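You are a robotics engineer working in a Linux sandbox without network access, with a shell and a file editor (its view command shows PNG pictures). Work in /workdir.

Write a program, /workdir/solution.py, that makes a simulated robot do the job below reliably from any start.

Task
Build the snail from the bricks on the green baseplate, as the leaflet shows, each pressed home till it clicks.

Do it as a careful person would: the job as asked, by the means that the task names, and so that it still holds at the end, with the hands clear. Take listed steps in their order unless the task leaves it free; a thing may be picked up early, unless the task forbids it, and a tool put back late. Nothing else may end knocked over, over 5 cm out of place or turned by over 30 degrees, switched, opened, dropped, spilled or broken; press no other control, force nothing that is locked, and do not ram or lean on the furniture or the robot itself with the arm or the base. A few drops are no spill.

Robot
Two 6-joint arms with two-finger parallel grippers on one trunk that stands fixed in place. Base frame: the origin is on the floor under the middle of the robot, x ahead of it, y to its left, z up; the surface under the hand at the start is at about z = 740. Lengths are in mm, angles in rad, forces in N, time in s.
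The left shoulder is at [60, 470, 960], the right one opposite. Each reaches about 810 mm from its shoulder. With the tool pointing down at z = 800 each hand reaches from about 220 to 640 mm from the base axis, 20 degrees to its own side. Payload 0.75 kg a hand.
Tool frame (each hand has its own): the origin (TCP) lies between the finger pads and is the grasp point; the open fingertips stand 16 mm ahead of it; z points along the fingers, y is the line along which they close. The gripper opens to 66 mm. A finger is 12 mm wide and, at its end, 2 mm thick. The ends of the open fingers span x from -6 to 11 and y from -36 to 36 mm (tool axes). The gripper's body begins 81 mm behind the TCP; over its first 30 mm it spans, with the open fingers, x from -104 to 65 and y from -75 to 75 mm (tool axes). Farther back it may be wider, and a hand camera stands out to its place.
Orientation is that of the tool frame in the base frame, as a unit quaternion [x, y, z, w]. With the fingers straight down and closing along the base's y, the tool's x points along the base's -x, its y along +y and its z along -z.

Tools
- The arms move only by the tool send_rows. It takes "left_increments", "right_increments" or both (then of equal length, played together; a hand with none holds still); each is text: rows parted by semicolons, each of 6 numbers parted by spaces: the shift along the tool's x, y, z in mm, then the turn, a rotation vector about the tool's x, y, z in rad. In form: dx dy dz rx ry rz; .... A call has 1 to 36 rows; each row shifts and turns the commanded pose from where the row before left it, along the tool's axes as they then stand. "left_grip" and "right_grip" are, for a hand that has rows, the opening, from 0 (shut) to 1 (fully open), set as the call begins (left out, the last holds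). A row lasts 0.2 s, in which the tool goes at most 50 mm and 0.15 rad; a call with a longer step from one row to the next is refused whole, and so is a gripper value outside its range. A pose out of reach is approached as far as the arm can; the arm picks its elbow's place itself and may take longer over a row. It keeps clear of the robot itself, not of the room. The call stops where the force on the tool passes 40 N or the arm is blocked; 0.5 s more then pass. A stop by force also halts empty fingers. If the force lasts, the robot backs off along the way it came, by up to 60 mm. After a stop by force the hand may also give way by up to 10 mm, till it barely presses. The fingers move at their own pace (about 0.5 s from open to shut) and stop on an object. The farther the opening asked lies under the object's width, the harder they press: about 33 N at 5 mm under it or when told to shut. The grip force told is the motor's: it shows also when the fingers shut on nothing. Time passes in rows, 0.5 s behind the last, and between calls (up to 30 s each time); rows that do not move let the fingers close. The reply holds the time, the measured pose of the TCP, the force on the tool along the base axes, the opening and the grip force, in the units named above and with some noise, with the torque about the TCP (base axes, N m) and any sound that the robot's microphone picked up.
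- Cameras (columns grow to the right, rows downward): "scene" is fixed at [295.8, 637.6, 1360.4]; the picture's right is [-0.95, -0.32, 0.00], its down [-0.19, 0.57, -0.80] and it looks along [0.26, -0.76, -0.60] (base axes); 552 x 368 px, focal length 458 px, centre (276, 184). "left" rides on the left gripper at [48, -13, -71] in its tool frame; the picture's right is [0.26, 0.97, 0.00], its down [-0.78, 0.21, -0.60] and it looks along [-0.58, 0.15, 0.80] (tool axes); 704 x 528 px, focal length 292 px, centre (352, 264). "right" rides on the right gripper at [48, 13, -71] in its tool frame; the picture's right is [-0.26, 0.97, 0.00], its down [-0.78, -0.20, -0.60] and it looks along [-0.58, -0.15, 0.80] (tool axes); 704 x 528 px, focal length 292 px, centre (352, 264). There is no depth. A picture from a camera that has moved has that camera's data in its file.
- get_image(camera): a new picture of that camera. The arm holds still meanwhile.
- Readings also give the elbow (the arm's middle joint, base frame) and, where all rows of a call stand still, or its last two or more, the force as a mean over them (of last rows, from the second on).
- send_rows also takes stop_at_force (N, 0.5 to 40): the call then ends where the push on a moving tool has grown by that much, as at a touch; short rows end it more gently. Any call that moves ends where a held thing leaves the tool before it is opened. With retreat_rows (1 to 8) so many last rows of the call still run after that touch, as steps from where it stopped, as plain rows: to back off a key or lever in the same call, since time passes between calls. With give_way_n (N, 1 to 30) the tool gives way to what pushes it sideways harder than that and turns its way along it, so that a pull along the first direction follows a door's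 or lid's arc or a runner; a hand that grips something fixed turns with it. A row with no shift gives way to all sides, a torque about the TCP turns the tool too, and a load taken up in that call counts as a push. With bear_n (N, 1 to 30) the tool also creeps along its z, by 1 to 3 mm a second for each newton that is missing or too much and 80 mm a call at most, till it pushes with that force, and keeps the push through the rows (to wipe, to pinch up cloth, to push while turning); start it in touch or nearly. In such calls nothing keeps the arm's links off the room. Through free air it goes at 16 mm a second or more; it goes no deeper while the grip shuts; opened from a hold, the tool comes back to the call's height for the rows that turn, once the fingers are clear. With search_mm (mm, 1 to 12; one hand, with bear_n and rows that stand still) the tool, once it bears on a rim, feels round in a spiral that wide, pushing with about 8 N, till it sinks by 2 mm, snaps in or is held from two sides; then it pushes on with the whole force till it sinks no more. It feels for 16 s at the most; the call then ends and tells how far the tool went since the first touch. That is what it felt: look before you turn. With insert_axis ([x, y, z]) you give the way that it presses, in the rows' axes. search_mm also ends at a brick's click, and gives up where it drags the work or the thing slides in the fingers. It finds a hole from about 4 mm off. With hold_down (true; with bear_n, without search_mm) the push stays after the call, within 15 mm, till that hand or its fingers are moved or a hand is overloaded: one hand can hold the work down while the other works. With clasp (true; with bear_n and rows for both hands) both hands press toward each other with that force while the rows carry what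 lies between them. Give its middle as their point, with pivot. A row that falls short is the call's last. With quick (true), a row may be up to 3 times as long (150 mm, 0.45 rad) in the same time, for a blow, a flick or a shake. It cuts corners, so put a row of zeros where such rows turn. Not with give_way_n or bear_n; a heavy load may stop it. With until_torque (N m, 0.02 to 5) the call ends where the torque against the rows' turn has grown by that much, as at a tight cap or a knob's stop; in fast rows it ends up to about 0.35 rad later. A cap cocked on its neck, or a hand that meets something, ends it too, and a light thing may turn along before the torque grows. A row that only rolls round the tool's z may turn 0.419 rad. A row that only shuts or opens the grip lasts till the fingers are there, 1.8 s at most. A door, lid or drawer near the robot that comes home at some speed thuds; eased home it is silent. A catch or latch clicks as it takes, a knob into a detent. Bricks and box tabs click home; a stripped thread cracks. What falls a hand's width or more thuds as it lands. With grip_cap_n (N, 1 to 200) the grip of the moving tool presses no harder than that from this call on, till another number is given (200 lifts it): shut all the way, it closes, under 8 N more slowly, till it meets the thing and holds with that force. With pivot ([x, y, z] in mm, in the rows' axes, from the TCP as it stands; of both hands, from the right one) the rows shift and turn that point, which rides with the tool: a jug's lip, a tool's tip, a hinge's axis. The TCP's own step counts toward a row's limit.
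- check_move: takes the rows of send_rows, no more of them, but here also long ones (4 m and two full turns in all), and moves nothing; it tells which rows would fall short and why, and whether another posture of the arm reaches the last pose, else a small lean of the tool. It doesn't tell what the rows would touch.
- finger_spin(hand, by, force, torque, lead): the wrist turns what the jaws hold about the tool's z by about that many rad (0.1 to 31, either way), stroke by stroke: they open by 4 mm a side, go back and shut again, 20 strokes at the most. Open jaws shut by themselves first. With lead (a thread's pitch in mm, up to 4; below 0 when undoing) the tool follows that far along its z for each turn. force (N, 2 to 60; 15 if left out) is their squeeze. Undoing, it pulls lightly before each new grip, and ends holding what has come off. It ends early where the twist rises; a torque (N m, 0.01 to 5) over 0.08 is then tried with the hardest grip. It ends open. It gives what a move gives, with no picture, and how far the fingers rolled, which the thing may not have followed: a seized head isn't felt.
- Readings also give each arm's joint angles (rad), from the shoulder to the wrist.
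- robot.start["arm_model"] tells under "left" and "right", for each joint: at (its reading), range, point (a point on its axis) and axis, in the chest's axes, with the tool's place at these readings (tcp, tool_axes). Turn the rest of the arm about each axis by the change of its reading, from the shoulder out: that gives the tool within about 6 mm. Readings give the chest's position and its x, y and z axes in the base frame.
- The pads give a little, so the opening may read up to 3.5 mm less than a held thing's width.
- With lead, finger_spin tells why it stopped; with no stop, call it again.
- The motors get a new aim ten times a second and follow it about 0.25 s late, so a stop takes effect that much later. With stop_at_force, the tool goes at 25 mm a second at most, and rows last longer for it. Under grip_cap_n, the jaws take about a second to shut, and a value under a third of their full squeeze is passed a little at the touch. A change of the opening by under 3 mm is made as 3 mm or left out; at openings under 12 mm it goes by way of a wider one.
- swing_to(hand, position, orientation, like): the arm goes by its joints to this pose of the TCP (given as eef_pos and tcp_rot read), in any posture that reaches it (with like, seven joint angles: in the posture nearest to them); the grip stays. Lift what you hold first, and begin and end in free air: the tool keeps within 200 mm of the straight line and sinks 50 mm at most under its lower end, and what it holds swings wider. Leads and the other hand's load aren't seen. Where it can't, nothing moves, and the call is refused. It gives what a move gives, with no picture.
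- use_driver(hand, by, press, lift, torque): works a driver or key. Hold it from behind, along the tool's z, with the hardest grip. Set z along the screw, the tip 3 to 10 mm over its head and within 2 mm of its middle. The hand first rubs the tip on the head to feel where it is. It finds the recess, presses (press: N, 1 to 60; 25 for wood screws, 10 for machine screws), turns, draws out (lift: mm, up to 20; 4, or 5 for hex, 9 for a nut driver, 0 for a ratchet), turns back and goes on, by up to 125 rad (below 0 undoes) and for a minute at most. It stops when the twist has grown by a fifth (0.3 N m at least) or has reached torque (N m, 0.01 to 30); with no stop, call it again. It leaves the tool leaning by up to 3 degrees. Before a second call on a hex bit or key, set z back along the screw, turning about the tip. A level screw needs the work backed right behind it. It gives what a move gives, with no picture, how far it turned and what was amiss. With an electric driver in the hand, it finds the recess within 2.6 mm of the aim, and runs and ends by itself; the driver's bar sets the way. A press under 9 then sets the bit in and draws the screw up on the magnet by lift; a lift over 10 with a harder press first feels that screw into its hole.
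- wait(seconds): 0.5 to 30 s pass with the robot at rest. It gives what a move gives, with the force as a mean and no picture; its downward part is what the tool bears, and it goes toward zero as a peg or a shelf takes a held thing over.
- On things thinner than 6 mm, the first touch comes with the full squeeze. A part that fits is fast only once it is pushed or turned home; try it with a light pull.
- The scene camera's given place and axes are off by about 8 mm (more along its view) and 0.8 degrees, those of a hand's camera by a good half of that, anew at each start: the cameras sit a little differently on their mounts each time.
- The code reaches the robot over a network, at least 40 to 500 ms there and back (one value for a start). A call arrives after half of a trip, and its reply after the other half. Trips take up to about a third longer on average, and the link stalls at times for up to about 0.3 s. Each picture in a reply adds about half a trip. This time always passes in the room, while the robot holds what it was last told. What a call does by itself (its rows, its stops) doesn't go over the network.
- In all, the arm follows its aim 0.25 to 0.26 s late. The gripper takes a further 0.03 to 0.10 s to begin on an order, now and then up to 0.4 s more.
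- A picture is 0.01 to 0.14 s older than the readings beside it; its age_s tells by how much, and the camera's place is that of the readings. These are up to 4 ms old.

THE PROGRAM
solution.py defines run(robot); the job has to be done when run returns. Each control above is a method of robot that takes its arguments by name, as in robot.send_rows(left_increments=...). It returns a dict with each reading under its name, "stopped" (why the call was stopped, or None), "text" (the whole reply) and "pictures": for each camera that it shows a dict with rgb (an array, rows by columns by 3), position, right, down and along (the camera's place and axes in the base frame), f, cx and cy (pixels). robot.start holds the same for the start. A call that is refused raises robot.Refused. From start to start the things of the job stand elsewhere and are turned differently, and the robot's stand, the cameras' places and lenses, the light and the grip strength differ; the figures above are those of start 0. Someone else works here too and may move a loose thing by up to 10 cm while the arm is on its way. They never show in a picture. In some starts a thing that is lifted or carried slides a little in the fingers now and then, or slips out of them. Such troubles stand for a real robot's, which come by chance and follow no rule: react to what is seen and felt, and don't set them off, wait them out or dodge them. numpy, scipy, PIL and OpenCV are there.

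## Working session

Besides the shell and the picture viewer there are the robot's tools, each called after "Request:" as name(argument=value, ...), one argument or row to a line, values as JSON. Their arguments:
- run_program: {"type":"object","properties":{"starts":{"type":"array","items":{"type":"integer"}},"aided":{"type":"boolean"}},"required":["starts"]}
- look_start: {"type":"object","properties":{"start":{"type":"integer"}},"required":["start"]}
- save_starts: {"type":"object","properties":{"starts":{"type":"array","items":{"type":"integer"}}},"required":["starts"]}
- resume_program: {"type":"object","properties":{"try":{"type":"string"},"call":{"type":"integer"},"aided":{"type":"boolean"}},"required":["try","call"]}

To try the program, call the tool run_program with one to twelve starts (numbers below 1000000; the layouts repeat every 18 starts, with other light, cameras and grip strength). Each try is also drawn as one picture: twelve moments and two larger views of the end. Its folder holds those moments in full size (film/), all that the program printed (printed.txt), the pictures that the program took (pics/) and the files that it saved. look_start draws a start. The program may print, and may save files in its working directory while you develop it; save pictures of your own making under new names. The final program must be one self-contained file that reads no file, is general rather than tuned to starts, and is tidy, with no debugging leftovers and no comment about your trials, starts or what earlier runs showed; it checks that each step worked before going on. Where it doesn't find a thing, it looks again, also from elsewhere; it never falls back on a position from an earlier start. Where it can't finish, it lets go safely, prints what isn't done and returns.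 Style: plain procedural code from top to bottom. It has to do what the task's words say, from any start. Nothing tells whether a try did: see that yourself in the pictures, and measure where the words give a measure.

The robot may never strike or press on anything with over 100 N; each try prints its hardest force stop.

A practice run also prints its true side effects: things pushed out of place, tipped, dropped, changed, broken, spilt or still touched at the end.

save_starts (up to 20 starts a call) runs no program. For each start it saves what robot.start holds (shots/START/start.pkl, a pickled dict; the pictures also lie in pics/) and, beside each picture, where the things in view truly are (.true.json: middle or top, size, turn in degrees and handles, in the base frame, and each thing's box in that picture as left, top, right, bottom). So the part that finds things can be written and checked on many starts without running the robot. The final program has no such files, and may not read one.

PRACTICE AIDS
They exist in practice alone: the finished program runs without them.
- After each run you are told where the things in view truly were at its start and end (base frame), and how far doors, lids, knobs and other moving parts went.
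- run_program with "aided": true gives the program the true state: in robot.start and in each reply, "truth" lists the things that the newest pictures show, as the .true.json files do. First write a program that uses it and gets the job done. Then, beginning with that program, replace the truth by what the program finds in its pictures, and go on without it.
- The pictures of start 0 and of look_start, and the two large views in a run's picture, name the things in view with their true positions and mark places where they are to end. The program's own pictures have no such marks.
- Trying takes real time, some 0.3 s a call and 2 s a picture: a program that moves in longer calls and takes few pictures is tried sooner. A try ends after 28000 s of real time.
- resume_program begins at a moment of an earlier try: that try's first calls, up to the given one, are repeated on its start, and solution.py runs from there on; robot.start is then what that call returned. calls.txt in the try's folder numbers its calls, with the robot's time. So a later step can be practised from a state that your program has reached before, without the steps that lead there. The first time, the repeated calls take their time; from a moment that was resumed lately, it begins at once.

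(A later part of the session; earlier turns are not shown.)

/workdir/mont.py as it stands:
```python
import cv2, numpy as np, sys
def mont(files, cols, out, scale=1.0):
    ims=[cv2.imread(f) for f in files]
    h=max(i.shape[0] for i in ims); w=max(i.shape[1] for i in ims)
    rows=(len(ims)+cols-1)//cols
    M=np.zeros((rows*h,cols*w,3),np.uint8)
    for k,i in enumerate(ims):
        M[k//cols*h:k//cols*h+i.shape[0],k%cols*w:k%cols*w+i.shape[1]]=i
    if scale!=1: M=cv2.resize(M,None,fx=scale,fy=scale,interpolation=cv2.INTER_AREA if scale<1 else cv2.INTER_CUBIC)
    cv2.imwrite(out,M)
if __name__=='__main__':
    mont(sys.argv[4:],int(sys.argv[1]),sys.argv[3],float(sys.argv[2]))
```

```bash
cd /workdir; ls runs/ runs/004*; head -56 runs/004*/printed.txt | cut -c1-170
```

```text
runs/:
002_start1
003_start0
004_start1

runs/004_start1:
calls.txt
film
film.png
log.pkl
pics
printed.txt
solution.py
a [ 450. -160.  900.] err [ 0.3 -4.2  4.2] [-0.23  0.34  0.23] F [-6.1, -4.7, 0.0] None 2.2 [0.665, 0.553, 0.0, 1.288, 0.0, 1.307, 0.66]
zero [ 450. -160.  900.] err [ 0.9 -3.4  3.8] [-0.23  0.23  0.23] F [-3.7, -4.4, 0.5] None 4.7 [0.665, 0.555, 0.0, 1.286, 0.0, 1.306, 0.66]
zero [ 450. -160.  900.] err [ 1.1 -3.1  3.9] [-0.11  0.23  0.23] F [-4.3, -3.0, 0.2] None 6.4 [0.665, 0.555, 0.0, 1.285, 0.0, 1.306, 0.66]
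zero [ 450. -160.  900.] err [ 1.2 -2.7  4.1] [-0.11  0.11  0.23] F [-3.6, -3.5, 0.6] None 8.1 [0.665, 0.555, 0.0, 1.285, 0.002, 1.306, 0.66]
b [ 450. -160.  820.] err [3.3 0.  7.9] [ 0.34 -0.46  0.23] F [1.0, 1.7, 1.7] None 10.2 [0.667, 0.658, 0.0, 1.374, 0.0, 1.103, 0.663]
zero [ 450. -160.  820.] err [ 2.7 -0.2  7.1] [ 0.23 -0.34  0.23] F [0.3, 0.3, 2.3] None 12.6 [0.668, 0.658, 0.0, 1.375, 0.002, 1.101, 0.663]
zero [ 450. -160.  820.] err [ 2.4 -0.3  6.6] [ 0.23 -0.23  0.23] F [0.3, 0.0, 2.2] None 14.3 [0.668, 0.66, 0.0, 1.377, 0.002, 1.101, 0.663]
ax0 [ 451. -160.  820.] err [ 1.1 -0.4  5.3] [ 0.11 -0.11  0.23] F [-1.9, -1.2, 1.5] None 15.8 [0.668, 0.661, 0.0, 1.377, 0.002, 1.101, 0.663]
ax0 [ 452. -160.  820.] err [ 0.3 -0.2  3.8] [0.11 0.   0.23] F [-5.5, -4.3, 0.7] None 17.2 [0.668, 0.665, 0.0, 1.374, 0.002, 1.101, 0.663]
ax0 [ 453. -160.  820.] err [0.  0.6 3.5] [ 0.11 -0.11  0.23] F [-5.1, -4.3, 0.4] None 18.7 [0.668, 0.668, 0.0, 1.37, 0.002, 1.101, 0.663]
ax0 [ 454. -160.  820.] err [0.3 1.3 3.5] [ 0.23 -0.23  0.23] F [-5.9, -4.3, 0.1] None 20.2 [0.668, 0.672, 0.0, 1.363, 0.002, 1.103, 0.663]
ax0 [ 453. -160.  820.] err [1.5 1.3 3.5] [ 0.23 -0.23  0.23] F [-1.9, -1.3, 0.5] None 21.8 [0.668, 0.672, 0.0, 1.363, 0.002, 1.103, 0.663]
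ax0 [ 452. -160.  820.] err [2.5 1.3 3.4] [ 0.23 -0.11  0.23] F [-0.3, 0.7, 0.8] None 23.2 [0.668, 0.674, 0.0, 1.363, 0.002, 1.103, 0.663]
ax0 [ 451. -160.  820.] err [1.9 0.3 1.8] [0.   0.11 0.23] F [2.6, 1.6, 0.8] None 24.7 [0.668, 0.674, 0.0, 1.368, 0.002, 1.103, 0.663]
ax0 [ 450. -160.  820.] err [ 2.1 -0.3  0.9] [-0.11  0.23  0.23] F [2.9, 1.6, 0.0] None 26.2 [0.668, 0.674, 0.0, 1.372, 0.002, 1.103, 0.663]
ax0 [ 449. -160.  820.] err [ 1.5 -0.2 -0.1] [-0.23  0.34  0.23] F [3.2, 2.2, 1.8] None 27.8 [0.67, 0.674, 0.0, 1.375, 0.002, 1.1, 0.665]
ax0 [ 448. -160.  820.] err [ 1.6 -0.8 -1.2] [-0.34  0.46  0.23] F [3.8, 2.2, 1.1] None 29.2 [0.67, 0.674, 0.0, 1.379, 0.002, 1.1, 0.665]
ax0 [ 450. -160.  820.] err [-0.6 -0.8 -1.3] [-0.34  0.46  0.23] F [-0.9, -0.2, 0.0] None 30.8 [0.67, 0.674, 0.0, 1.379, 0.002, 1.1, 0.665]
ax1 [ 450. -159.  820.] err [-0.4 -1.6 -1.2] [-0.34  0.46  0.23] F [-3.8, -2.8, 0.8] None 32.2 [0.67, 0.674, 0.0, 1.379, 0.002, 1.1, 0.665]
ax1 [ 450. -158.  820.] err [ 0.1 -2.4 -0.8] [-0.23  0.34  0.23] F [-3.9, -3.0, -0.9] None 33.7 [0.67, 0.674, 0.0, 1.377, 0.002, 1.1, 0.665]
ax1 [ 450. -157.  820.] err [-0.4 -2.1 -0.4] [-0.23  0.34  0.23] F [-4.6, -2.7, -0.7] None 35.2 [0.674, 0.674, 0.0, 1.375, 0.002, 1.1, 0.668]
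ax1 [ 450. -156.  820.] err [ 0.9 -0.9  1.6] [0.   0.11 0.23] F [-5.6, -4.1, 0.2] None 36.7 [0.675, 0.674, 0.0, 1.367, 0.002, 1.103, 0.67]
ax1 [ 450. -157.  820.] err [1.  0.3 1.8] [0.   0.11 0.23] F [-3.9, -2.4, 0.5] None 38.2 [0.675, 0.674, 0.0, 1.367, 0.002, 1.103, 0.67]
ax1 [ 450. -158.  820.] err [0.9 1.3 1.7] [0.   0.11 0.23] F [1.2, 0.6, 1.6] None 39.6 [0.675, 0.674, 0.0, 1.367, 0.002, 1.103, 0.67]
ax1 [ 450. -159.  820.] err [0.8 2.1 1.5] [0.   0.23 0.23] F [1.7, 2.2, 1.8] None 41.0 [0.675, 0.674, 0.0, 1.367, 0.002, 1.103, 0.67]
ax1 [ 450. -160.  820.] err [0.6 2.  0.5] [-0.11  0.23  0.11] F [1.7, 2.3, 1.1] None 42.5 [0.674, 0.674, 0.0, 1.37, 0.002, 1.101, 0.668]
ax1 [ 450. -161.  820.] err [1.3 1.8 0.2] [-0.11  0.34  0.11] F [0.2, 1.0, 0.2] None 44.0 [0.67, 0.674, 0.0, 1.37, 0.002, 1.101, 0.667]
ax1 [ 450. -162.  820.] err [ 0.6  1.6 -0.4] [-0.23  0.46  0.11] F [2.4, 3.0, 0.6] None 45.5 [0.67, 0.674, 0.0, 1.375, 0.002, 1.101, 0.665]
ax1 [ 450. -160.  820.] err [ 0.4 -0.7 -0.6] [-0.23  0.46  0.11] F [2.6, 1.7, 1.2] None 47.0 [0.67, 0.674, 0.0, 1.375, 0.002, 1.101, 0.665]
ax2 [ 450. -160.  821.] err [ 0.4 -0.7 -1.7] [-0.23  0.46  0.11] F [-2.2, -1.0, -0.4] None 48.4 [0.67, 0.674, 0.0, 1.375, 0.002, 1.101, 0.665]
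ax2 [ 450. -160.  822.] err [ 0.4 -0.6 -2.6] [-0.23  0.46  0.11] F [0.8, 0.5, 0.1] None 49.9 [0.67, 0.674, 0.0, 1.375, 0.002, 1.101, 0.665]
ax2 [ 450. -160.  823.] err [ 0.2 -0.5 -3.8] [-0.34  0.57  0.11] F [-1.7, -2.8, -0.7] None 51.3 [0.67, 0.674, 0.0, 1.375, 0.002, 1.103, 0.665]
ax2 [ 450. -160.  824.] err [ 0.  -0.6 -4.5] [-0.46  0.57  0.11] F [-2.0, -1.1, -0.9] None 52.8 [0.67, 0.674, 0.0, 1.375, 0.002, 1.105, 0.665]
ax2 [ 450. -160.  823.] err [ 0.  -0.6 -3.4] [-0.46  0.57  0.23] F [0.3, -1.6, 0.1] None 54.2 [0.67, 0.674, 0.0, 1.375, 0.002, 1.105, 0.665]
ax2 [ 450. -160.  822.] err [ 0.  -0.5 -2.3] [-0.46  0.57  0.23] F [1.6, 1.4, 0.6] None 55.7 [0.67, 0.674, 0.0, 1.375, 0.002, 1.105, 0.665]
ax2 [ 450. -160.  821.] err [ 0.2 -0.4 -1.4] [-0.23  0.46  0.23] F [2.2, 1.3, 0.0] None 57.1 [0.67, 0.674, 0.0, 1.375, 0.002, 1.103, 0.665]
ax2 [ 450. -160.  820.] err [ 0.2 -0.4 -0.4] [-0.23  0.46  0.23] F [-0.5, -0.2, 0.8] None 58.6 [0.67, 0.674, 0.0, 1.375, 0.002, 1.103, 0.665]
ax2 [ 450. -160.  819.] err [ 0.3 -0.2  0.5] [-0.23  0.46  0.23] F [0.1, 0.1, 0.0] None 60.0 [0.67, 0.674, 0.0, 1.375, 0.002, 1.103, 0.665]
ax2 [ 450. -160.  818.] err [0.5 0.1 1.2] [-0.23  0.34  0.23] F [0.1, -0.5, 1.0] None 61.5 [0.67, 0.674, 0.0, 1.375, 0.002, 1.1, 0.665]
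ax2 [ 450. -160.  820.] err [ 0.6  0.1 -0.8] [-0.23  0.34  0.23] F [-2.5, -1.6, -0.2] None 63.1 [0.67, 0.674, 0.0, 1.375, 0.002, 1.1, 0.665]
yaw [ 467. -149.  800.] err [0.2 1.9 2.9] [ 0.23 -0.11  0.11] F [-5.8, -5.2, 0.1] None 64.8 [0.67, 0.763, 0.0, 1.269, 0.002, 1.108, 0.665]
yaw [ 467. -149.  800.] err [0.7 1.9 2.8] [ 0.19 -0.17 -0.33] F [-2.0, -0.6, 0.6] None 68.5 [0.668, 0.764, 0.0, 1.265, 0.002, 1.108, -0.112]
yaw [ 467. -149.  800.] err [1.2 1.2 2.4] [ 0.08 -0.08 -0.32] F [-3.1, -2.0, 1.8] None 72.2 [0.668, 0.764, 0.0, 1.265, -0.002, 1.108, -0.895]
yaw [ 467. -149.  800.] err [0.5 1.4 1.5] [ 0.11 -0.04  0.59] F [-0.8, -0.9, -0.4] None 78.5 [0.668, 0.766, 0.0, 1.267, 0.002, 1.108, 1.442]
yaw [ 467. -149.  800.] err [0.7 1.  1.3] [ 0.  0. -0.] F [-3.7, -1.7, 0.2] None 82.2 [0.668, 0.766, 0.0, 1.265, 0.002, 1.108, 2.238]
hi [ 467. -149.  860.] err [ -1.8  -1.3 -15.4] [-1.05  1.22  0.32] F [5.2, 4.3, -1.4] None 89.9 [0.668, 0.709, 0.0, 1.22, -0.002, 1.241, -0.908]
c [ 467. -200.  790.] err [-1.6  1.8 -4.7] [-0.32  0.32  0.  ] F [4.0, 3.1, 0.4] None 92.8 [0.592, 0.703, 0.0, 1.45, -0.002, 0.995, -0.979]
c [ 467. -100.  790.] err [-0.5 -0.6  2.5] [ 0.08 -0.41  0.16] F [-6.3, -6.4, 1.2] None 95.9 [0.738, 0.883, 0.0, 1.07, -0.003, 1.182, -0.834]
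c [ 467. -149.  790.] err [ -5.6  -1.6 -14.1] [-1.13  1.3   0.16] F [5.8, 5.8, -3.0] None 98.6 [0.672, 0.81, 0.0, 1.278, -0.002, 1.084, -0.902]
c [ 467. -149.  790.] err [ -5.1  -1.9 -13.6] [-1.05  1.22  0.32] F [5.6, 4.0, -2.2] None 101.3 [0.672, 0.808, 0.0, 1.279, -0.003, 1.082, -0.902]
c [ 354. -172.  810.] err [ 0.2 -3.4 -9.6] [-0.69  0.69  0.11] F [4.5, 3.7, -2.6] None 106.3 [0.785, 0.489, 0.0, 1.799, 0.0, 0.873, 0.784]
c [ 342. -320.  810.] err [-1.   1.1 -5.3] [-0.46  0.8   0.23] F [4.0, 2.8, -2.0] None 109.6 [0.494, 0.25, 0.0, 2.204, 0.0, 0.705, 0.49]
c [ 347. -388.  810.] err [ 0.3  1.7 -3.6] [0.11 0.8  0.23] F [3.4, 1.5, -2.9] None 112.5 [0.281, 0.197, 0.0, 2.281, 0.01, 0.677, 0.269]
c [ 481. -450.  810.] err [-0.1  2.5  1. ] [ 0.57 -0.46  0.11] F [-6.4, 0.4, 1.4] None 115.8 [0.049, 0.468, 0.0, 1.791, 0.014, 0.878, 0.038]
c [ 550. -320.  810.] err [-0.7  1.2  1.8] [ 0.57 -0.23  0.11] F [-6.8, -2.6, 1.1] None 119.0 [0.295, 0.721, 0.0, 1.314, 0.01, 1.1, 0.29]
c [ 450. -320.  950.] err [ 2.1 -1.1 -9.7] [0.23 0.92 0.11] F [4.8, 1.7, -1.3] None 122.5 [0.36, 0.269, 0.0, 1.618, 0.009, 1.269, 0.354]
```

```bash
cd /workdir; ls runs/004_start1/pics/*right.png | tr '\n' ' '; fs=(runs/004_start1/pics/*right.png); python3 mont.py 3 0.9 v/a.png ${fs[3]} ${fs[5]} ${fs[8]} ${fs[11]} ${fs[12]} ${fs[13]}  ${fs[14]} ${fs[15]} ${fs[16]}
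```

```text
runs/004_start1/pics/000_right.png runs/004_start1/pics/002_right.png runs/004_start1/pics/008_right.png runs/004_start1/pics/054_right.png runs/004_start1/pics/057_right.png runs/004_start1/pics/060_right.png runs/004_start1/pics/063_right.png runs/004_start1/pics/065_right.png runs/004_start1/pics/068_right.png runs/004_start1/pics/070_right.png runs/004_start1/pics/073_right.png runs/004_start1/pics/075_right.png runs/004_start1/pics/078_right.png runs/004_start1/pics/080_right.png runs/004_start1/pics/083_right.png runs/004_start1/pics/085_right.png runs/004_start1/pics/088_right.png runs/004_start1/pics/091_right.png runs/004_start1/pics/093_right.png 
```

View /workdir/v/a.png

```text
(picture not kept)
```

```bash
cd /workdir; cat > vis.py <<'E'
import numpy as np, cv2
from scipy.spatial.transform import Rotation as Rot
G = dict(R=4.7, r=3.0, sh=4.2, H=19.2, h=6.4, gap=0.1, lip=6.4, flat=16.0, base=6.4)
PITCH = 16.0
def frame(R=np.eye(3), p=(0, 0, 0)):
    T = np.eye(4); T[:3, :3] = R; T[:3, 3] = p; return T
def turn(v): return Rot.from_rotvec(v).as_matrix()
def flat(x, y, z, yaw): return frame(turn([0, 0, yaw]), [x, y, z])
def apply(T, P): return P @ T[:3, :3].T + T[:3, 3]
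inv = np.linalg.inv
def shape(kind):
    cols, rows, h = {'base': (12, 6, G['base']), '2x4': (4, 2, G['H']), '2x3': (3, 2, G['H']), '2x2': (2, 2, G['H']), 'slope': (2, 2, G['H']), 'plate': (2, 2, G['h']), 'round': (1, 1, G['H'])}[kind]
    a, b = cols*8-G['gap'], rows*8-G['gap']
    studs = np.array([[(i-(cols-1)/2)*16, (j-(rows-1)/2)*16, h] for i in range(1 if kind == 'slope' else cols) for j in range(rows)])
    prof = [(-a, 0), (a, 0), (a, h), (-a, h)]
    if kind == 'slope': prof = [(-a, 0), (a, 0), (a, G['lip']), (-16+G['flat'], h), (-a, h)]
    prof = np.array(prof, float)
    d = np.roll(prof, -1, 0)-prof
    n = np.c_[d[:, 1], np.zeros(len(d)), -d[:, 0]]; n /= np.linalg.norm(n, axis=1)[:, None]
    V = np.c_[prof[:, 0], np.zeros(len(d)), prof[:, 1]]
    planes = np.r_[np.c_[n, (n*V).sum(1)], [[0, 1, 0, b], [0, -1, 0, b]]]
    k = len(prof); Y = np.array([0, b, 0]); edges = []
    for i in range(k):
        edges += [(V[i]-Y, V[i]+Y, i, (i-1) % k), (V[i]+Y, V[(i+1) % k]+Y, i, k), (V[i]-Y, V[(i+1) % k]-Y, i, k+1)]
    return dict(kind=kind, a=a, b=b, h=h, studs=studs, planes=planes, edges=edges, corners=np.r_[V+Y, V-Y])
def ring(c, r, n):
    t = (np.arange(n)+0.5)*2*np.pi/n
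    u = np.c_[np.cos(t), np.sin(t), 0*t]; d = np.c_[-np.sin(t), np.cos(t), 0*t]
    return (c[:, None]+r*u).reshape(-1, 3), np.tile(d, (len(c), 1)), np.tile(u, (len(c), 1))
def outline(S, eye, step=2.0, n=16):
    P, D, K = [], [], []
    def add(p, d, k): P.append(p); D.append(np.broadcast_to(d, p.shape)); K.append(np.full(len(p), k))
    if S['kind'] == 'round':
        p, d, u = ring(np.array([[0, 0, S['h']]]), S['a'], 32); add(p, d, 1)
        p, d, u = ring(np.zeros((1, 3)), S['a'], 32); m = ((eye-p)*u).sum(1) > 0; add(p[m], d[m], 0)
        dist = np.hypot(*eye[:2])
        if dist > S['a']:
            for s in (-1, 1):
                t = np.arctan2(eye[1], eye[0])+s*np.arccos(S['a']/dist)
                z = np.arange(1, S['h'], step); add(np.c_[S['a']*np.cos(t)+0*z, S['a']*np.sin(t)+0*z, z], np.array([0, 0, 1.]), 0)
    else:
        front = S['planes'][:, :3] @ eye > S['planes'][:, 3]
        for p, q, i, j in S['edges']:
            if front[i] or front[j]:
                L = np.linalg.norm(q-p); m = max(2, int(L/step))
                add(p+np.outer((np.arange(m)+0.5)/m, q-p), (q-p)/L, 1 if front[i] and front[j] else 0)
    top = S['studs']+[0, 0, G['sh']]
    p, d, u = ring(top, G['R'], n); add(p, d, 2)
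    p, d, u = ring(top, G['r'], n); add(p, d, 3)
    p, d, u = ring(S['studs'], G['R'], n); m = ((eye-p)*u).sum(1) > 0; add(p[m], d[m], 4)
    return np.vstack(P), np.vstack(D), np.concatenate(K)
def hides(S, P, eye):
    v = eye-P
    def cyl(c, r, h):
        o = P[:, None]-c; vv = v[:, None]
        A = (vv[..., :2]**2).sum(-1)+1e-9; B = (o[..., :2]*vv[..., :2]).sum(-1); C = (o[..., :2]**2).sum(-1)-r*r
        disc = B*B-A*C; s = np.sqrt(np.maximum(disc, 0))
        z0, z1 = -o[..., 2]/vv[..., 2], (h-o[..., 2])/vv[..., 2]
        lo = np.maximum(np.maximum((-B-s)/A, np.minimum(z0, z1)), 0); hi = np.minimum(np.minimum((-B+s)/A, np.maximum(z0, z1)), 1)
        return ((disc > 0) & (hi > lo)).any(1)
    if S['kind'] == 'round': out = cyl(np.zeros((1, 3)), S['a']-0.05, S['h']-0.05)
    else:
        g = P @ S['planes'][:, :3].T-S['planes'][:, 3]+0.05; r = v @ S['planes'][:, :3].T
        t = -g/np.where(np.abs(r) < 1e-9, 1e-9, r)
        out = np.where(r < 0, t, 0).max(1).clip(0) < np.where(r >= 0, t, 1).min(1).clip(None, 1)
    return out | cyl(S['studs'], G['R']-0.05, G['sh']-0.05)
def view(p):
    R = np.c_[p['right'], p['down'], p['along']]; U, _, Vt = np.linalg.svd(R)
    rgb = p['rgb']
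    img = np.sqrt(rgb.astype(np.float32)+8)*16
    dark = (cv2.GaussianBlur(rgb, (0, 0), 1.5).max(2) < 45).astype(np.uint8)
    dark = cv2.morphologyEx(dark, cv2.MORPH_OPEN, np.ones((5, 5)))
    n, lab = cv2.connectedComponents(dark)
    m = np.isin(lab, np.setdiff1d(lab[-1], [0])).astype(np.uint8)
    m = cv2.dilate(cv2.morphologyEx(m, cv2.MORPH_CLOSE, np.ones((15, 15))), np.ones((9, 9)))
    return dict(T=frame(U @ Vt, p['position']), f=p['f'], c=np.array([p['cx'], p['cy']]), img=cv2.GaussianBlur(img, (0, 0), 0.7), rgb=rgb, mask=m > 0, k=0.0)
def project(V, Pc):
    x = Pc[:, :2]/Pc[:, 2:]
    return V['f']*x*(1+V['k']*(x*x).sum(1, keepdims=True))+V['c']-0.5
def samples(V, T, parts, others=()):
    eye = V['T'][:3, 3]; Ps, Ds, Ks = [], [], []
    for S, L in parts:
        p, d, k = outline(S, apply(inv(T @ L), eye)); Ps.append(apply(L, p)); Ds.append(d @ L[:3, :3].T); Ks.append(k)
    P, D, K = np.vstack(Ps), np.vstack(Ds), np.concatenate(Ks)
    Pc = apply(inv(V['T']) @ T, P); uv = project(V, Pc); h, w = V['mask'].shape
    ok = (Pc[:, 2] > 20) & (uv[:, 0] > 4) & (uv[:, 0] < w-5) & (uv[:, 1] > 4) & (uv[:, 1] < h-5)
    ok[ok] = ~V['mask'][uv[ok, 1].astype(int), uv[ok, 0].astype(int)]
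    for S, W in [(S, T @ L) for S, L in parts]+list(others):
        if ok.any(): ok[ok] = ~hides(S, apply(inv(W) @ T, P[ok]), apply(inv(W), eye))
    return P[ok], D[ok], K[ok]
def measure(V, T, P, D, reach):
    C = inv(V['T']) @ T; Pc = apply(C, P); uv = project(V, Pc)
    t = project(V, apply(C, P+0.1*D))-uv; t /= np.linalg.norm(t, axis=1)[:, None]+1e-9
    n = np.c_[-t[:, 1], t[:, 0]]
    s = np.arange(-reach-1, reach+1.01, 0.5)
    xy = (uv[:, None]+n[:, None]*s[:, None]).astype(np.float32)
    prof = cv2.remap(V['img'], xy[..., 0], xy[..., 1], cv2.INTER_CUBIC, borderMode=cv2.BORDER_REPLICATE)
    g = np.linalg.norm(prof[:, 2:]-prof[:, :-2], axis=2); s = s[1:-1]
    a, b, c = g[:, :-2], g[:, 1:-1], g[:, 2:]
    peak = (b >= a) & (b > c)
    at = s[1:-1]+0.25*(a-c)/np.minimum(a-2*b+c, -1e-6)*peak
    return Pc, uv, n, at, b*peak
def fit(V, T, parts, others=(), sigmas=(6, 4, 2.5, 1.5, 1, 0.8), prior=(10, 0.1), kinds=(0, 1, 2, 3, 4)):
    T0 = T.copy()
    for sg in sigmas:
        P, D, K = samples(V, T, parts, others); m = np.isin(K, kinds); P, D, K = P[m], D[m], K[m]
        if len(P) < 10: return T, None
        for it in range(2):
            Pc, uv, n, at, g = measure(V, T, P, D, 2.5*sg+1)
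            C = inv(V['T']) @ T
            gc = V['f']/Pc[:, 2:]*np.c_[n, -(n*Pc[:, :2]).sum(1)/Pc[:, 2]]
            go = gc @ C[:3, :3]; J = np.c_[go, np.cross(P, go)]
            e = inv(T0) @ T; e = np.r_[e[:3, 3], Rot.from_matrix(e[:3, :3]).as_rotvec()]
            W0 = np.diag(np.repeat(1/np.array(prior)**2, 3)); x = np.zeros(6)
            for em in range(4):
                w = g*g*np.exp(-0.5*((at-(J @ x)[:, None])/sg)**2); sw = w.sum(1)
                r = (w*at).sum(1)/(sw+1e-9); conf = sw/(sw+30)
                W = conf/(sg*sg*8)
                x = np.linalg.solve((J.T*W) @ J+W0, (J.T*W) @ r-W0 @ e)
            T = T @ frame(turn(x[3:]), x[:3])
    return T, dict(P=P, K=K, uv=uv, n=n, r=r-J @ x, conf=conf, J=J, Pc=Pc)
def draw(V, T, parts, others=(), s=2, img=None, col=(255, 0, 255)):
    if img is None: img = cv2.resize(V['rgb'][..., ::-1], None, fx=s, fy=s, interpolation=cv2.INTER_CUBIC)
    P, D, K = samples(V, T, parts, others)
    for u, v in project(V, apply(inv(V['T']) @ T, P)):
        cv2.circle(img, (int(round(((u+.5)*s-.5)*16)), int(round(((v+.5)*s-.5)*16))), 12, col, -1, cv2.LINE_AA, 4)
    return img
def green(V):
    c = cv2.GaussianBlur(V['rgb'], (0, 0), 1).astype(np.float32)
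    return (c[..., 1] > 1.25*np.maximum(c[..., 0], c[..., 2])+4)
def coarse(V, T, S, m):
    from scipy.optimize import minimize
    m = m & ~V['mask']
    mm = cv2.resize(m.astype(np.float32), None, fx=.5, fy=.5, interpolation=cv2.INTER_AREA); ok = cv2.resize((~V['mask']).astype(np.float32), None, fx=.5, fy=.5, interpolation=cv2.INTER_AREA)
    def mv(x): return T @ frame(turn(x[3:]*0.01), x[:3])
    def cost(x):
        Pc = apply(inv(V['T']) @ mv(x), S['corners']); Pc[:, 2] = Pc[:, 2].clip(5)
        im = np.zeros(mm.shape, np.uint8); cv2.fillConvexPoly(im, cv2.convexHull((project(V, Pc)*8).astype(np.int32)), 255, cv2.LINE_AA, 4)
        im = im/255*ok
        return -(im*mm).sum()/(im+mm-im*mm).sum()+2e-5*(x*x).sum()
    x = np.zeros(6)
    for k in range(2):
        x = minimize(cost, x, method='Nelder-Mead', options=dict(initial_simplex=x+np.r_[np.zeros((1, 6)), np.eye(6)*5], xatol=.1, fatol=1e-4)).x
    return mv(x), -cost(x)
E
cat > t1.py <<'E'
from vis import *
import pickle,time
np.set_printoptions(precision=2, suppress=True, linewidth=200)
log=pickle.load(open('runs/004_start1/log.pkl','rb'))
S=shape('base'); T0=flat(467,-149,740,np.radians(89)); out=[]
for k,(tag,cp,cR,r,g) in enumerate([l for l in log if l[4]][:12]):
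    V=view(g['pictures']['right']); t=time.time()
    T,sc=coarse(V,T0,S,green(V))
    T,_=fit(V,T,[(S,np.eye(4))],sigmas=(6,4,2.5),kinds=(0,))
    T,d=fit(V,T,[(S,np.eye(4))],sigmas=(2.5,1.5,1,0.8))
    E=T0@inv(T); Tt=frame(Rot.from_quat(r['right_tcp_rot']).as_matrix(),r['right_eef_pos'])
    print(k,tag,'%.2f'%sc,'tcp err',(E@Tt)[:3,3]-Tt[:3,3],np.degrees(Rot.from_matrix(E[:3,:3]).as_rotvec()),len(d['r']),np.array([(np.average(d['r'][d['K']==j],weights=d['conf'][d['K']==j]),d['conf'][d['K']==j].mean()) for j in range(5) if (d['K']==j).any()]).ravel(),'%.1f'%(time.time()-t))
    cv2.imwrite(f'v/f{k}.png',draw(V,T,[(S,np.eye(4))]))
    out.append((V,T,r))
pickle.dump(out,open('v/fit1.pkl','wb'))
E
python3 t1.py
```

```text
0 a 0.57 tcp err [-0.13  6.38  2.24] [ 1.82 -0.33 -4.45] 3238 [ 0.19  0.96 -0.02  0.97 -0.33  0.95  0.12  0.98 -0.57  0.98] 0.5
1 b 0.62 tcp err [-2.13  6.95  0.62] [ 1.63 -1.1  -4.45] 2796 [ 0.35  0.91 -0.07  0.93 -0.19  0.93 -0.03  0.98 -0.23  0.96] 0.3
2 yaw 0.65 tcp err [-2.13  6.67  0.62] [ 1.62 -1.05 -4.48] 2643 [ 0.44  0.95 -0.45  0.95 -0.18  0.92 -0.03  0.98 -0.2   0.94] 0.3
3 yaw 0.79 tcp err [-4.7  4.3  0.4] [ 1.86 -0.87 -4.45] 2713 [ 0.4   0.96 -0.27  0.93 -0.22  0.92 -0.04  0.98 -0.19  0.93] 0.3
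4 yaw 0.80 tcp err [-5.1   1.36  0.53] [ 1.92 -0.59 -4.44] 2396 [ 0.07  0.98 -0.27  0.92 -0.05  0.99 -0.25  0.95] 0.2
5 yaw 0.80 tcp err [1.08 6.26 0.59] [ 1.32 -1.04 -4.47] 2381 [ 0.08  0.98 -0.21  0.91 -0.03  0.98 -0.21  0.95] 0.2
6 yaw 0.93 tcp err [3.3  3.92 0.71] [ 1.13 -0.84 -4.45] 2507 [-0.03  0.96 -0.28  0.93 -0.01  0.99 -0.21  0.96] 0.3
7 hi 0.64 tcp err [-4.85  1.05  0.79] [ 1.87 -0.66 -4.4 ] 2640 [-0.04  0.96 -0.33  0.94  0.03  0.98 -0.34  0.98] 0.3
8 c 0.83 tcp err [-4.44  0.97  0.29] [ 1.72 -0.71 -4.51] 3009 [ 0.06  0.97  0.09  0.92 -0.27  0.92 -0.1   0.99 -0.22  0.95] 0.3
9 c 0.87 tcp err [-5.19  1.64  0.6 ] [ 1.96 -0.48 -4.44] 1658 [ 0.01  0.98 -0.23  0.9  -0.    0.98 -0.21  0.92] 0.2
10 c 0.93 tcp err [-4.75  1.13  0.34] [ 1.75 -0.73 -4.5 ] 1852 [ 0.03  0.98 -0.27  0.89 -0.05  0.98 -0.24  0.88] 0.2
11 c 0.94 tcp err [-4.48  1.35  0.52] [ 1.77 -0.66 -4.48] 1235 [ 0.02  0.98 -0.25  0.89 -0.    0.98 -0.2   0.87] 0.2
```

View /workdir/v/f2.png

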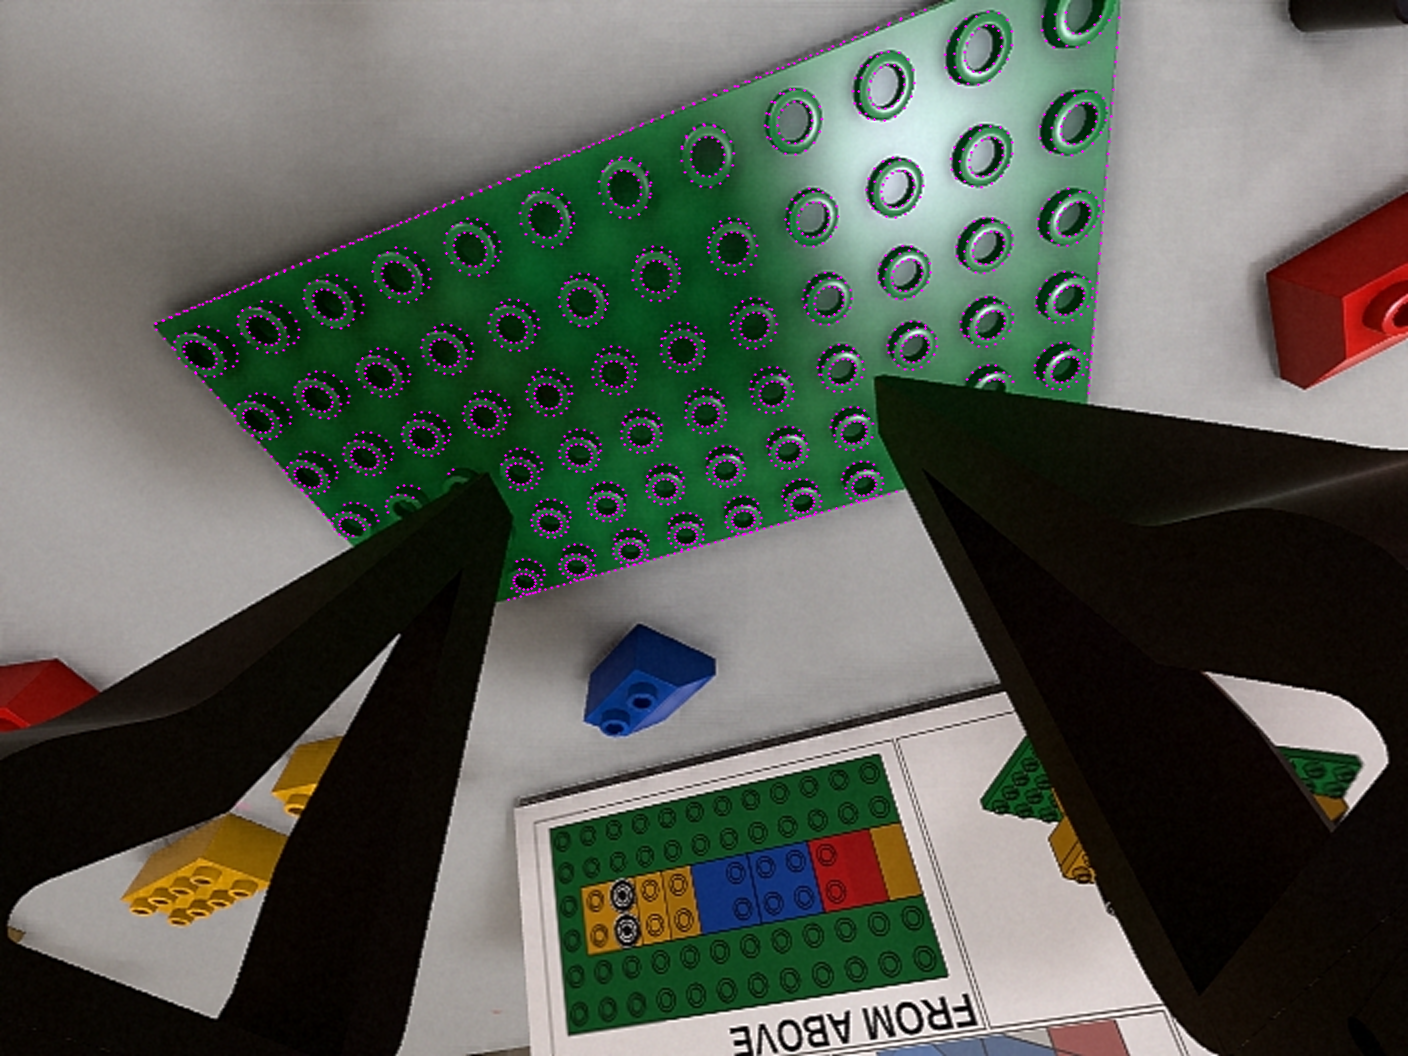

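```bash
cd /workdir; cat > t2.py <<'E'
from vis import *
import vis,pickle,time
np.set_printoptions(precision=3, suppress=True, linewidth=200)
out=pickle.load(open('v/fit1.pkl','rb'))
# linearised joint fit of R, r, stud height, base thickness, gap, f, k
for it in range(4):
  A=np.zeros((7,7)); b=np.zeros(7)
  for i,(V,T,r) in enumerate(out):
    S=shape('base')
    T,d=fit(V,T,[(S,np.eye(4))],sigmas=(1,0.8),prior=(100,1)); out[i]=(V,T,r)
    P,K,J=d['P'],d['K'],d['J']
    c=np.c_[(np.floor(P[:,0]/16)+.5)*16,(np.floor(P[:,1]/16)+.5)*16]; u=P[:,:2]-c; u/=np.linalg.norm(u,axis=1)[:,None]
    rad=(J[:,:2]*u).sum(1)
    x=d['Pc'][:,:2]/d['Pc'][:,2:]; xn=(x*d['n']).sum(1)
    edge=K<2
    og=np.where(np.abs(P[:,0])>95.5,np.sign(P[:,0])*J[:,0],0)+np.where(np.abs(P[:,1])>47.5,np.sign(P[:,1])*J[:,1],0)
    E=np.c_[rad*((K==2)|(K==4)),rad*(K==3),J[:,2]*((K==2)|(K==3)),-J[:,2]*(P[:,2]<0.01),-og*edge,xn,V['f']*xn*(x*x).sum(1)]
    F=np.c_[J,E]; H=(F.T*d['conf'])@F; g=(F.T*d['conf'])@d['r']
    Hi=np.linalg.inv(H[:6,:6]); A+=H[6:,6:]-H[6:,:6]@Hi@H[:6,6:]; b+=g[6:]-H[6:,:6]@Hi@g[:6]
  x=np.linalg.solve(A,b)*1.5
  for k,v in zip(['R','r','sh','base','gap'],x): G[k]+=v
  for V,T,r in out: V['f']+=x[5]; V['k']+=x[6]
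  print({k:round(float(v),2) for k,v in G.items()},V['f'],V['k'],np.sqrt(np.average(d['r']**2,weights=d['conf'])))
V=out[10][0]
im=cv2.resize(V['rgb'][0:200,60:460,::-1],None,fx=4,fy=4,interpolation=cv2.INTER_CUBIC); cv2.imwrite('v/a.png',(255*(im/255)**.6).astype(np.uint8))
E
python3 t2.py
```

```text
{'R': 4.54, 'r': 2.99, 'sh': 4.15, 'H': 19.2, 'h': 6.4, 'gap': 0.35, 'lip': 6.4, 'flat': 16.0, 'base': 3.11} 292.3918962705327 -0.0001869636866611578 0.4170212755352355
{'R': 4.47, 'r': 3.01, 'sh': 3.98, 'H': 19.2, 'h': 6.4, 'gap': 0.29, 'lip': 6.4, 'flat': 16.0, 'base': 1.52} 290.1893032480756 -0.004268236233902323 0.7613283813562765
{'R': 4.46, 'r': 3.02, 'sh': 3.99, 'H': 19.2, 'h': 6.4, 'gap': 0.27, 'lip': 6.4, 'flat': 16.0, 'base': 1.32} 290.9545635501691 -0.0027856739329132933 0.7767700084450889
{'R': 4.51, 'r': 3.01, 'sh': 4.01, 'H': 19.2, 'h': 6.4, 'gap': 0.28, 'lip': 6.4, 'flat': 16.0, 'base': -0.19} 291.13049868062086 -0.002796232340961206 0.4715243699638567
```

View /workdir/v/a.png

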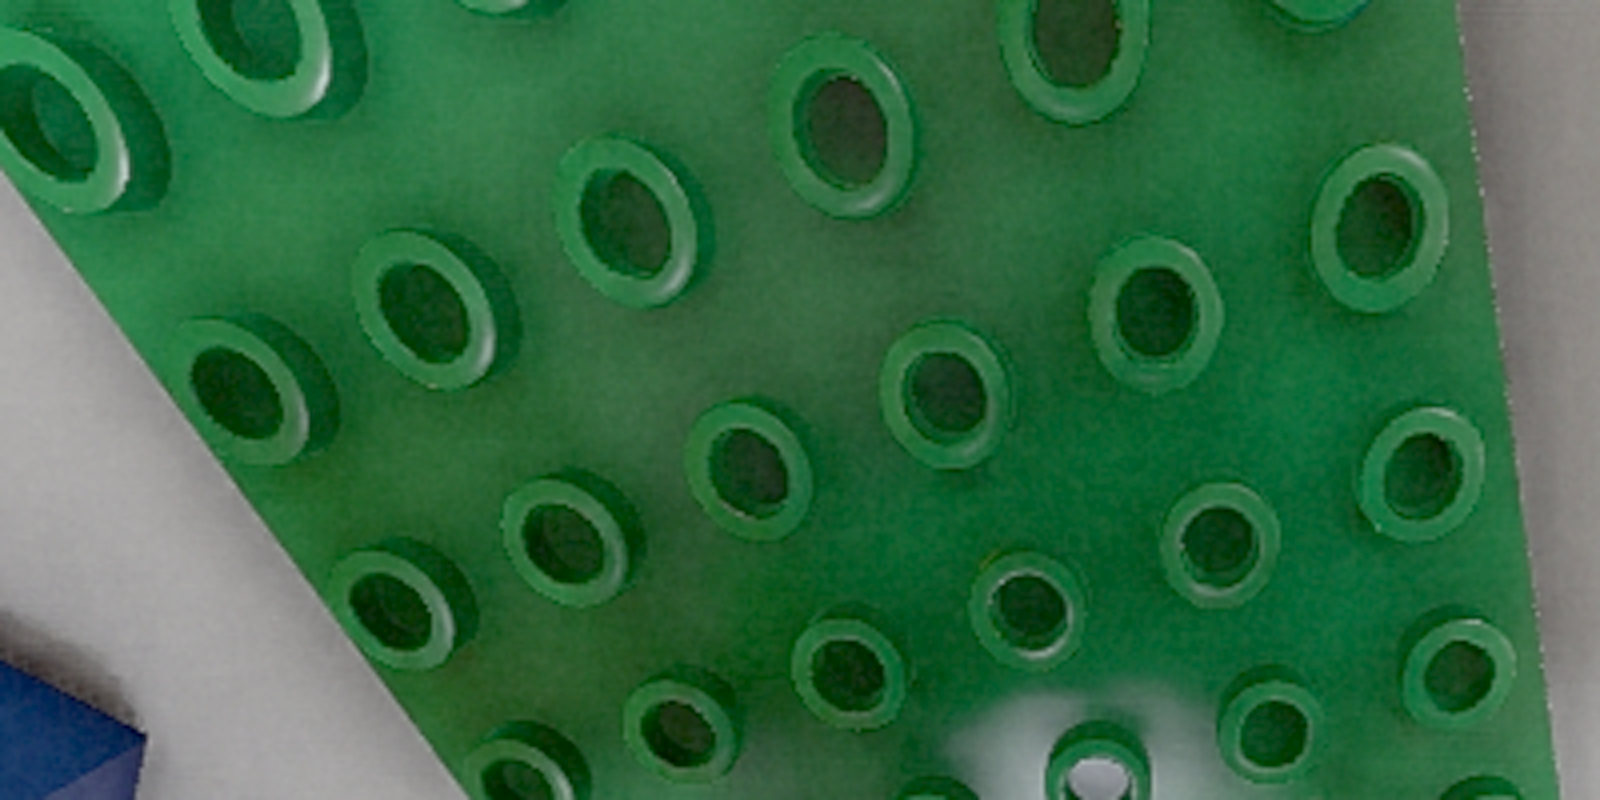

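```bash
cd /workdir; sed -i "s/  x=np.linalg.solve(A,b)\*1.5/  A[3,3]+=1e9; x=np.linalg.solve(A,b)*1.3/" t2.py; python3 t2.py | cut -c1-200; cat > t3.py <<'E'
from vis import *
import pickle
np.set_printoptions(precision=2, suppress=True, linewidth=200)
G.update(R=4.55,r=3.0,sh=4.15,gap=0.2,lip=8,flat=16)
out=pickle.load(open('v/fit1.pkl','rb'))
T0=flat(467,-149,740,np.radians(89))
def col(V,name):
    c=cv2.GaussianBlur(V['rgb'],(0,0),1).astype(np.float32); r,g,b=c[...,0],c[...,1],c[...,2]
    return {'blue':(b>1.3*r+5)&(b>g),'yellow':(g>1.5*b)&(r>g)&(g>.5*r),'red':r>2*g,'black':c.max(2)<45}[name]
tiles=[]
for vi,kind,c,x,y,yaw in [(4,'slope','blue',565,-191,34),(8,'slope','blue',565,-191,34),(2,'slope','blue',565,-191,34),(7,'slope','red',501,6,18),(4,'plate','yellow',564,-22,-89),(11,'2x2','blue',371,-91,-164),(4,'2x4','yellow',430,50,180),(7,'2x2','yellow',354,-172,-29)]:
    V,T,r=out[vi]; S=shape(kind); best=None
    m=col(V,c); W=T@inv(T0)
    uv=project(V,apply(inv(V['T'])@W,np.array([[x,y,750.]])))[0]
    n,lab,st,cen=cv2.connectedComponentsWithStats(m.astype(np.uint8)); cen[st[:,4]<100]=1e5; j=1+np.argmin(np.linalg.norm(cen[1:]-uv,axis=1))
    for k in range(4 if kind=='slope' else 1):
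        B,sc=coarse(V,W@flat(x,y,740,np.radians(yaw+90*k)),S,lab==j)
        if best is None or sc>best[0]: best=(sc,B,k)
    B,d=fit(V,best[1],[(S,np.eye(4))],sigmas=(2.5,1.5,1,.8),prior=(3,.02))
    E=inv(W)@B; print(kind,c,best[0],best[2],E[:3,3],Rot.from_matrix(E[:3,:3]).as_euler('xyz',degrees=True))
    im=draw(V,B,[(S,np.eye(4))],s=3); im=cv2.copyMakeBorder(im,300,300,300,300,0); u,v=(cen[j]*3+300).astype(int); tiles.append(im[v-200:v+200,u-220:u+220])
cv2.imwrite('v/a.png',np.vstack([np.hstack(tiles[:4]),np.hstack(tiles[4:])]))
E
python3 t3.py
```

```text
{'R': 4.56, 'r': 2.99, 'sh': 4.13, 'H': 19.2, 'h': 6.4, 'gap': 0.35, 'lip': 6.4, 'flat': 16.0, 'base': 6.4} 292.4468709724202 -0.00017794673488369663 0.4170212755352355
{'R': 4.54, 'r': 3.0, 'sh': 4.12, 'H': 19.2, 'h': 6.4, 'gap': 0.32, 'lip': 6.4, 'flat': 16.0, 'base': 6.4} 292.65660099381154 -0.00032165072413970565 0.36477051116151227
{'R': 4.53, 'r': 3.0, 'sh': 4.12, 'H': 19.2, 'h': 6.4, 'gap': 0.32, 'lip': 6.4, 'flat': 16.0, 'base': 6.4} 292.68469282738437 -0.0002792325203936224 0.3722098096340468
{'R': 4.53, 'r': 3.0, 'sh': 4.12, 'H': 19.2, 'h': 6.4, 'gap': 0.32, 'lip': 6.4, 'flat': 16.0, 'base': 6.4} 292.6860176747269 -0.0002906998562560531 0.38007145858753977
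slope blue 0.9667292711874036 0 [ 565.22 -191.53  738.93] [-0.08  0.96 34.  ]
slope blue 0.9408641990696568 0 [ 564.77 -191.05  739.72] [ 0.41  0.12 34.65]
slope blue 0.9297252639579118 0 [ 565.91 -192.49  738.1 ] [ 0.78  2.17 34.38]
slope red 0.9062123879697125 0 [504.01  19.31 728.85] [-2.27  1.58 16.07]
plate yellow 0.8813778557987367 0 [563.88 -21.17 739.3 ] [ -1.59  -2.14 -89.01]
2x2 blue 0.929226851101884 0 [369.6  -90.27 739.54] [  -0.27   -0.61 -163.82]
2x4 yellow 0.934977902296956 0 [430.55  51.28 739.48] [  1.2    0.83 178.69]
2x2 yellow 0.97201678571476 0 [ 352.26 -171.41  738.49] [ -0.35   1.02 -28.33]
```

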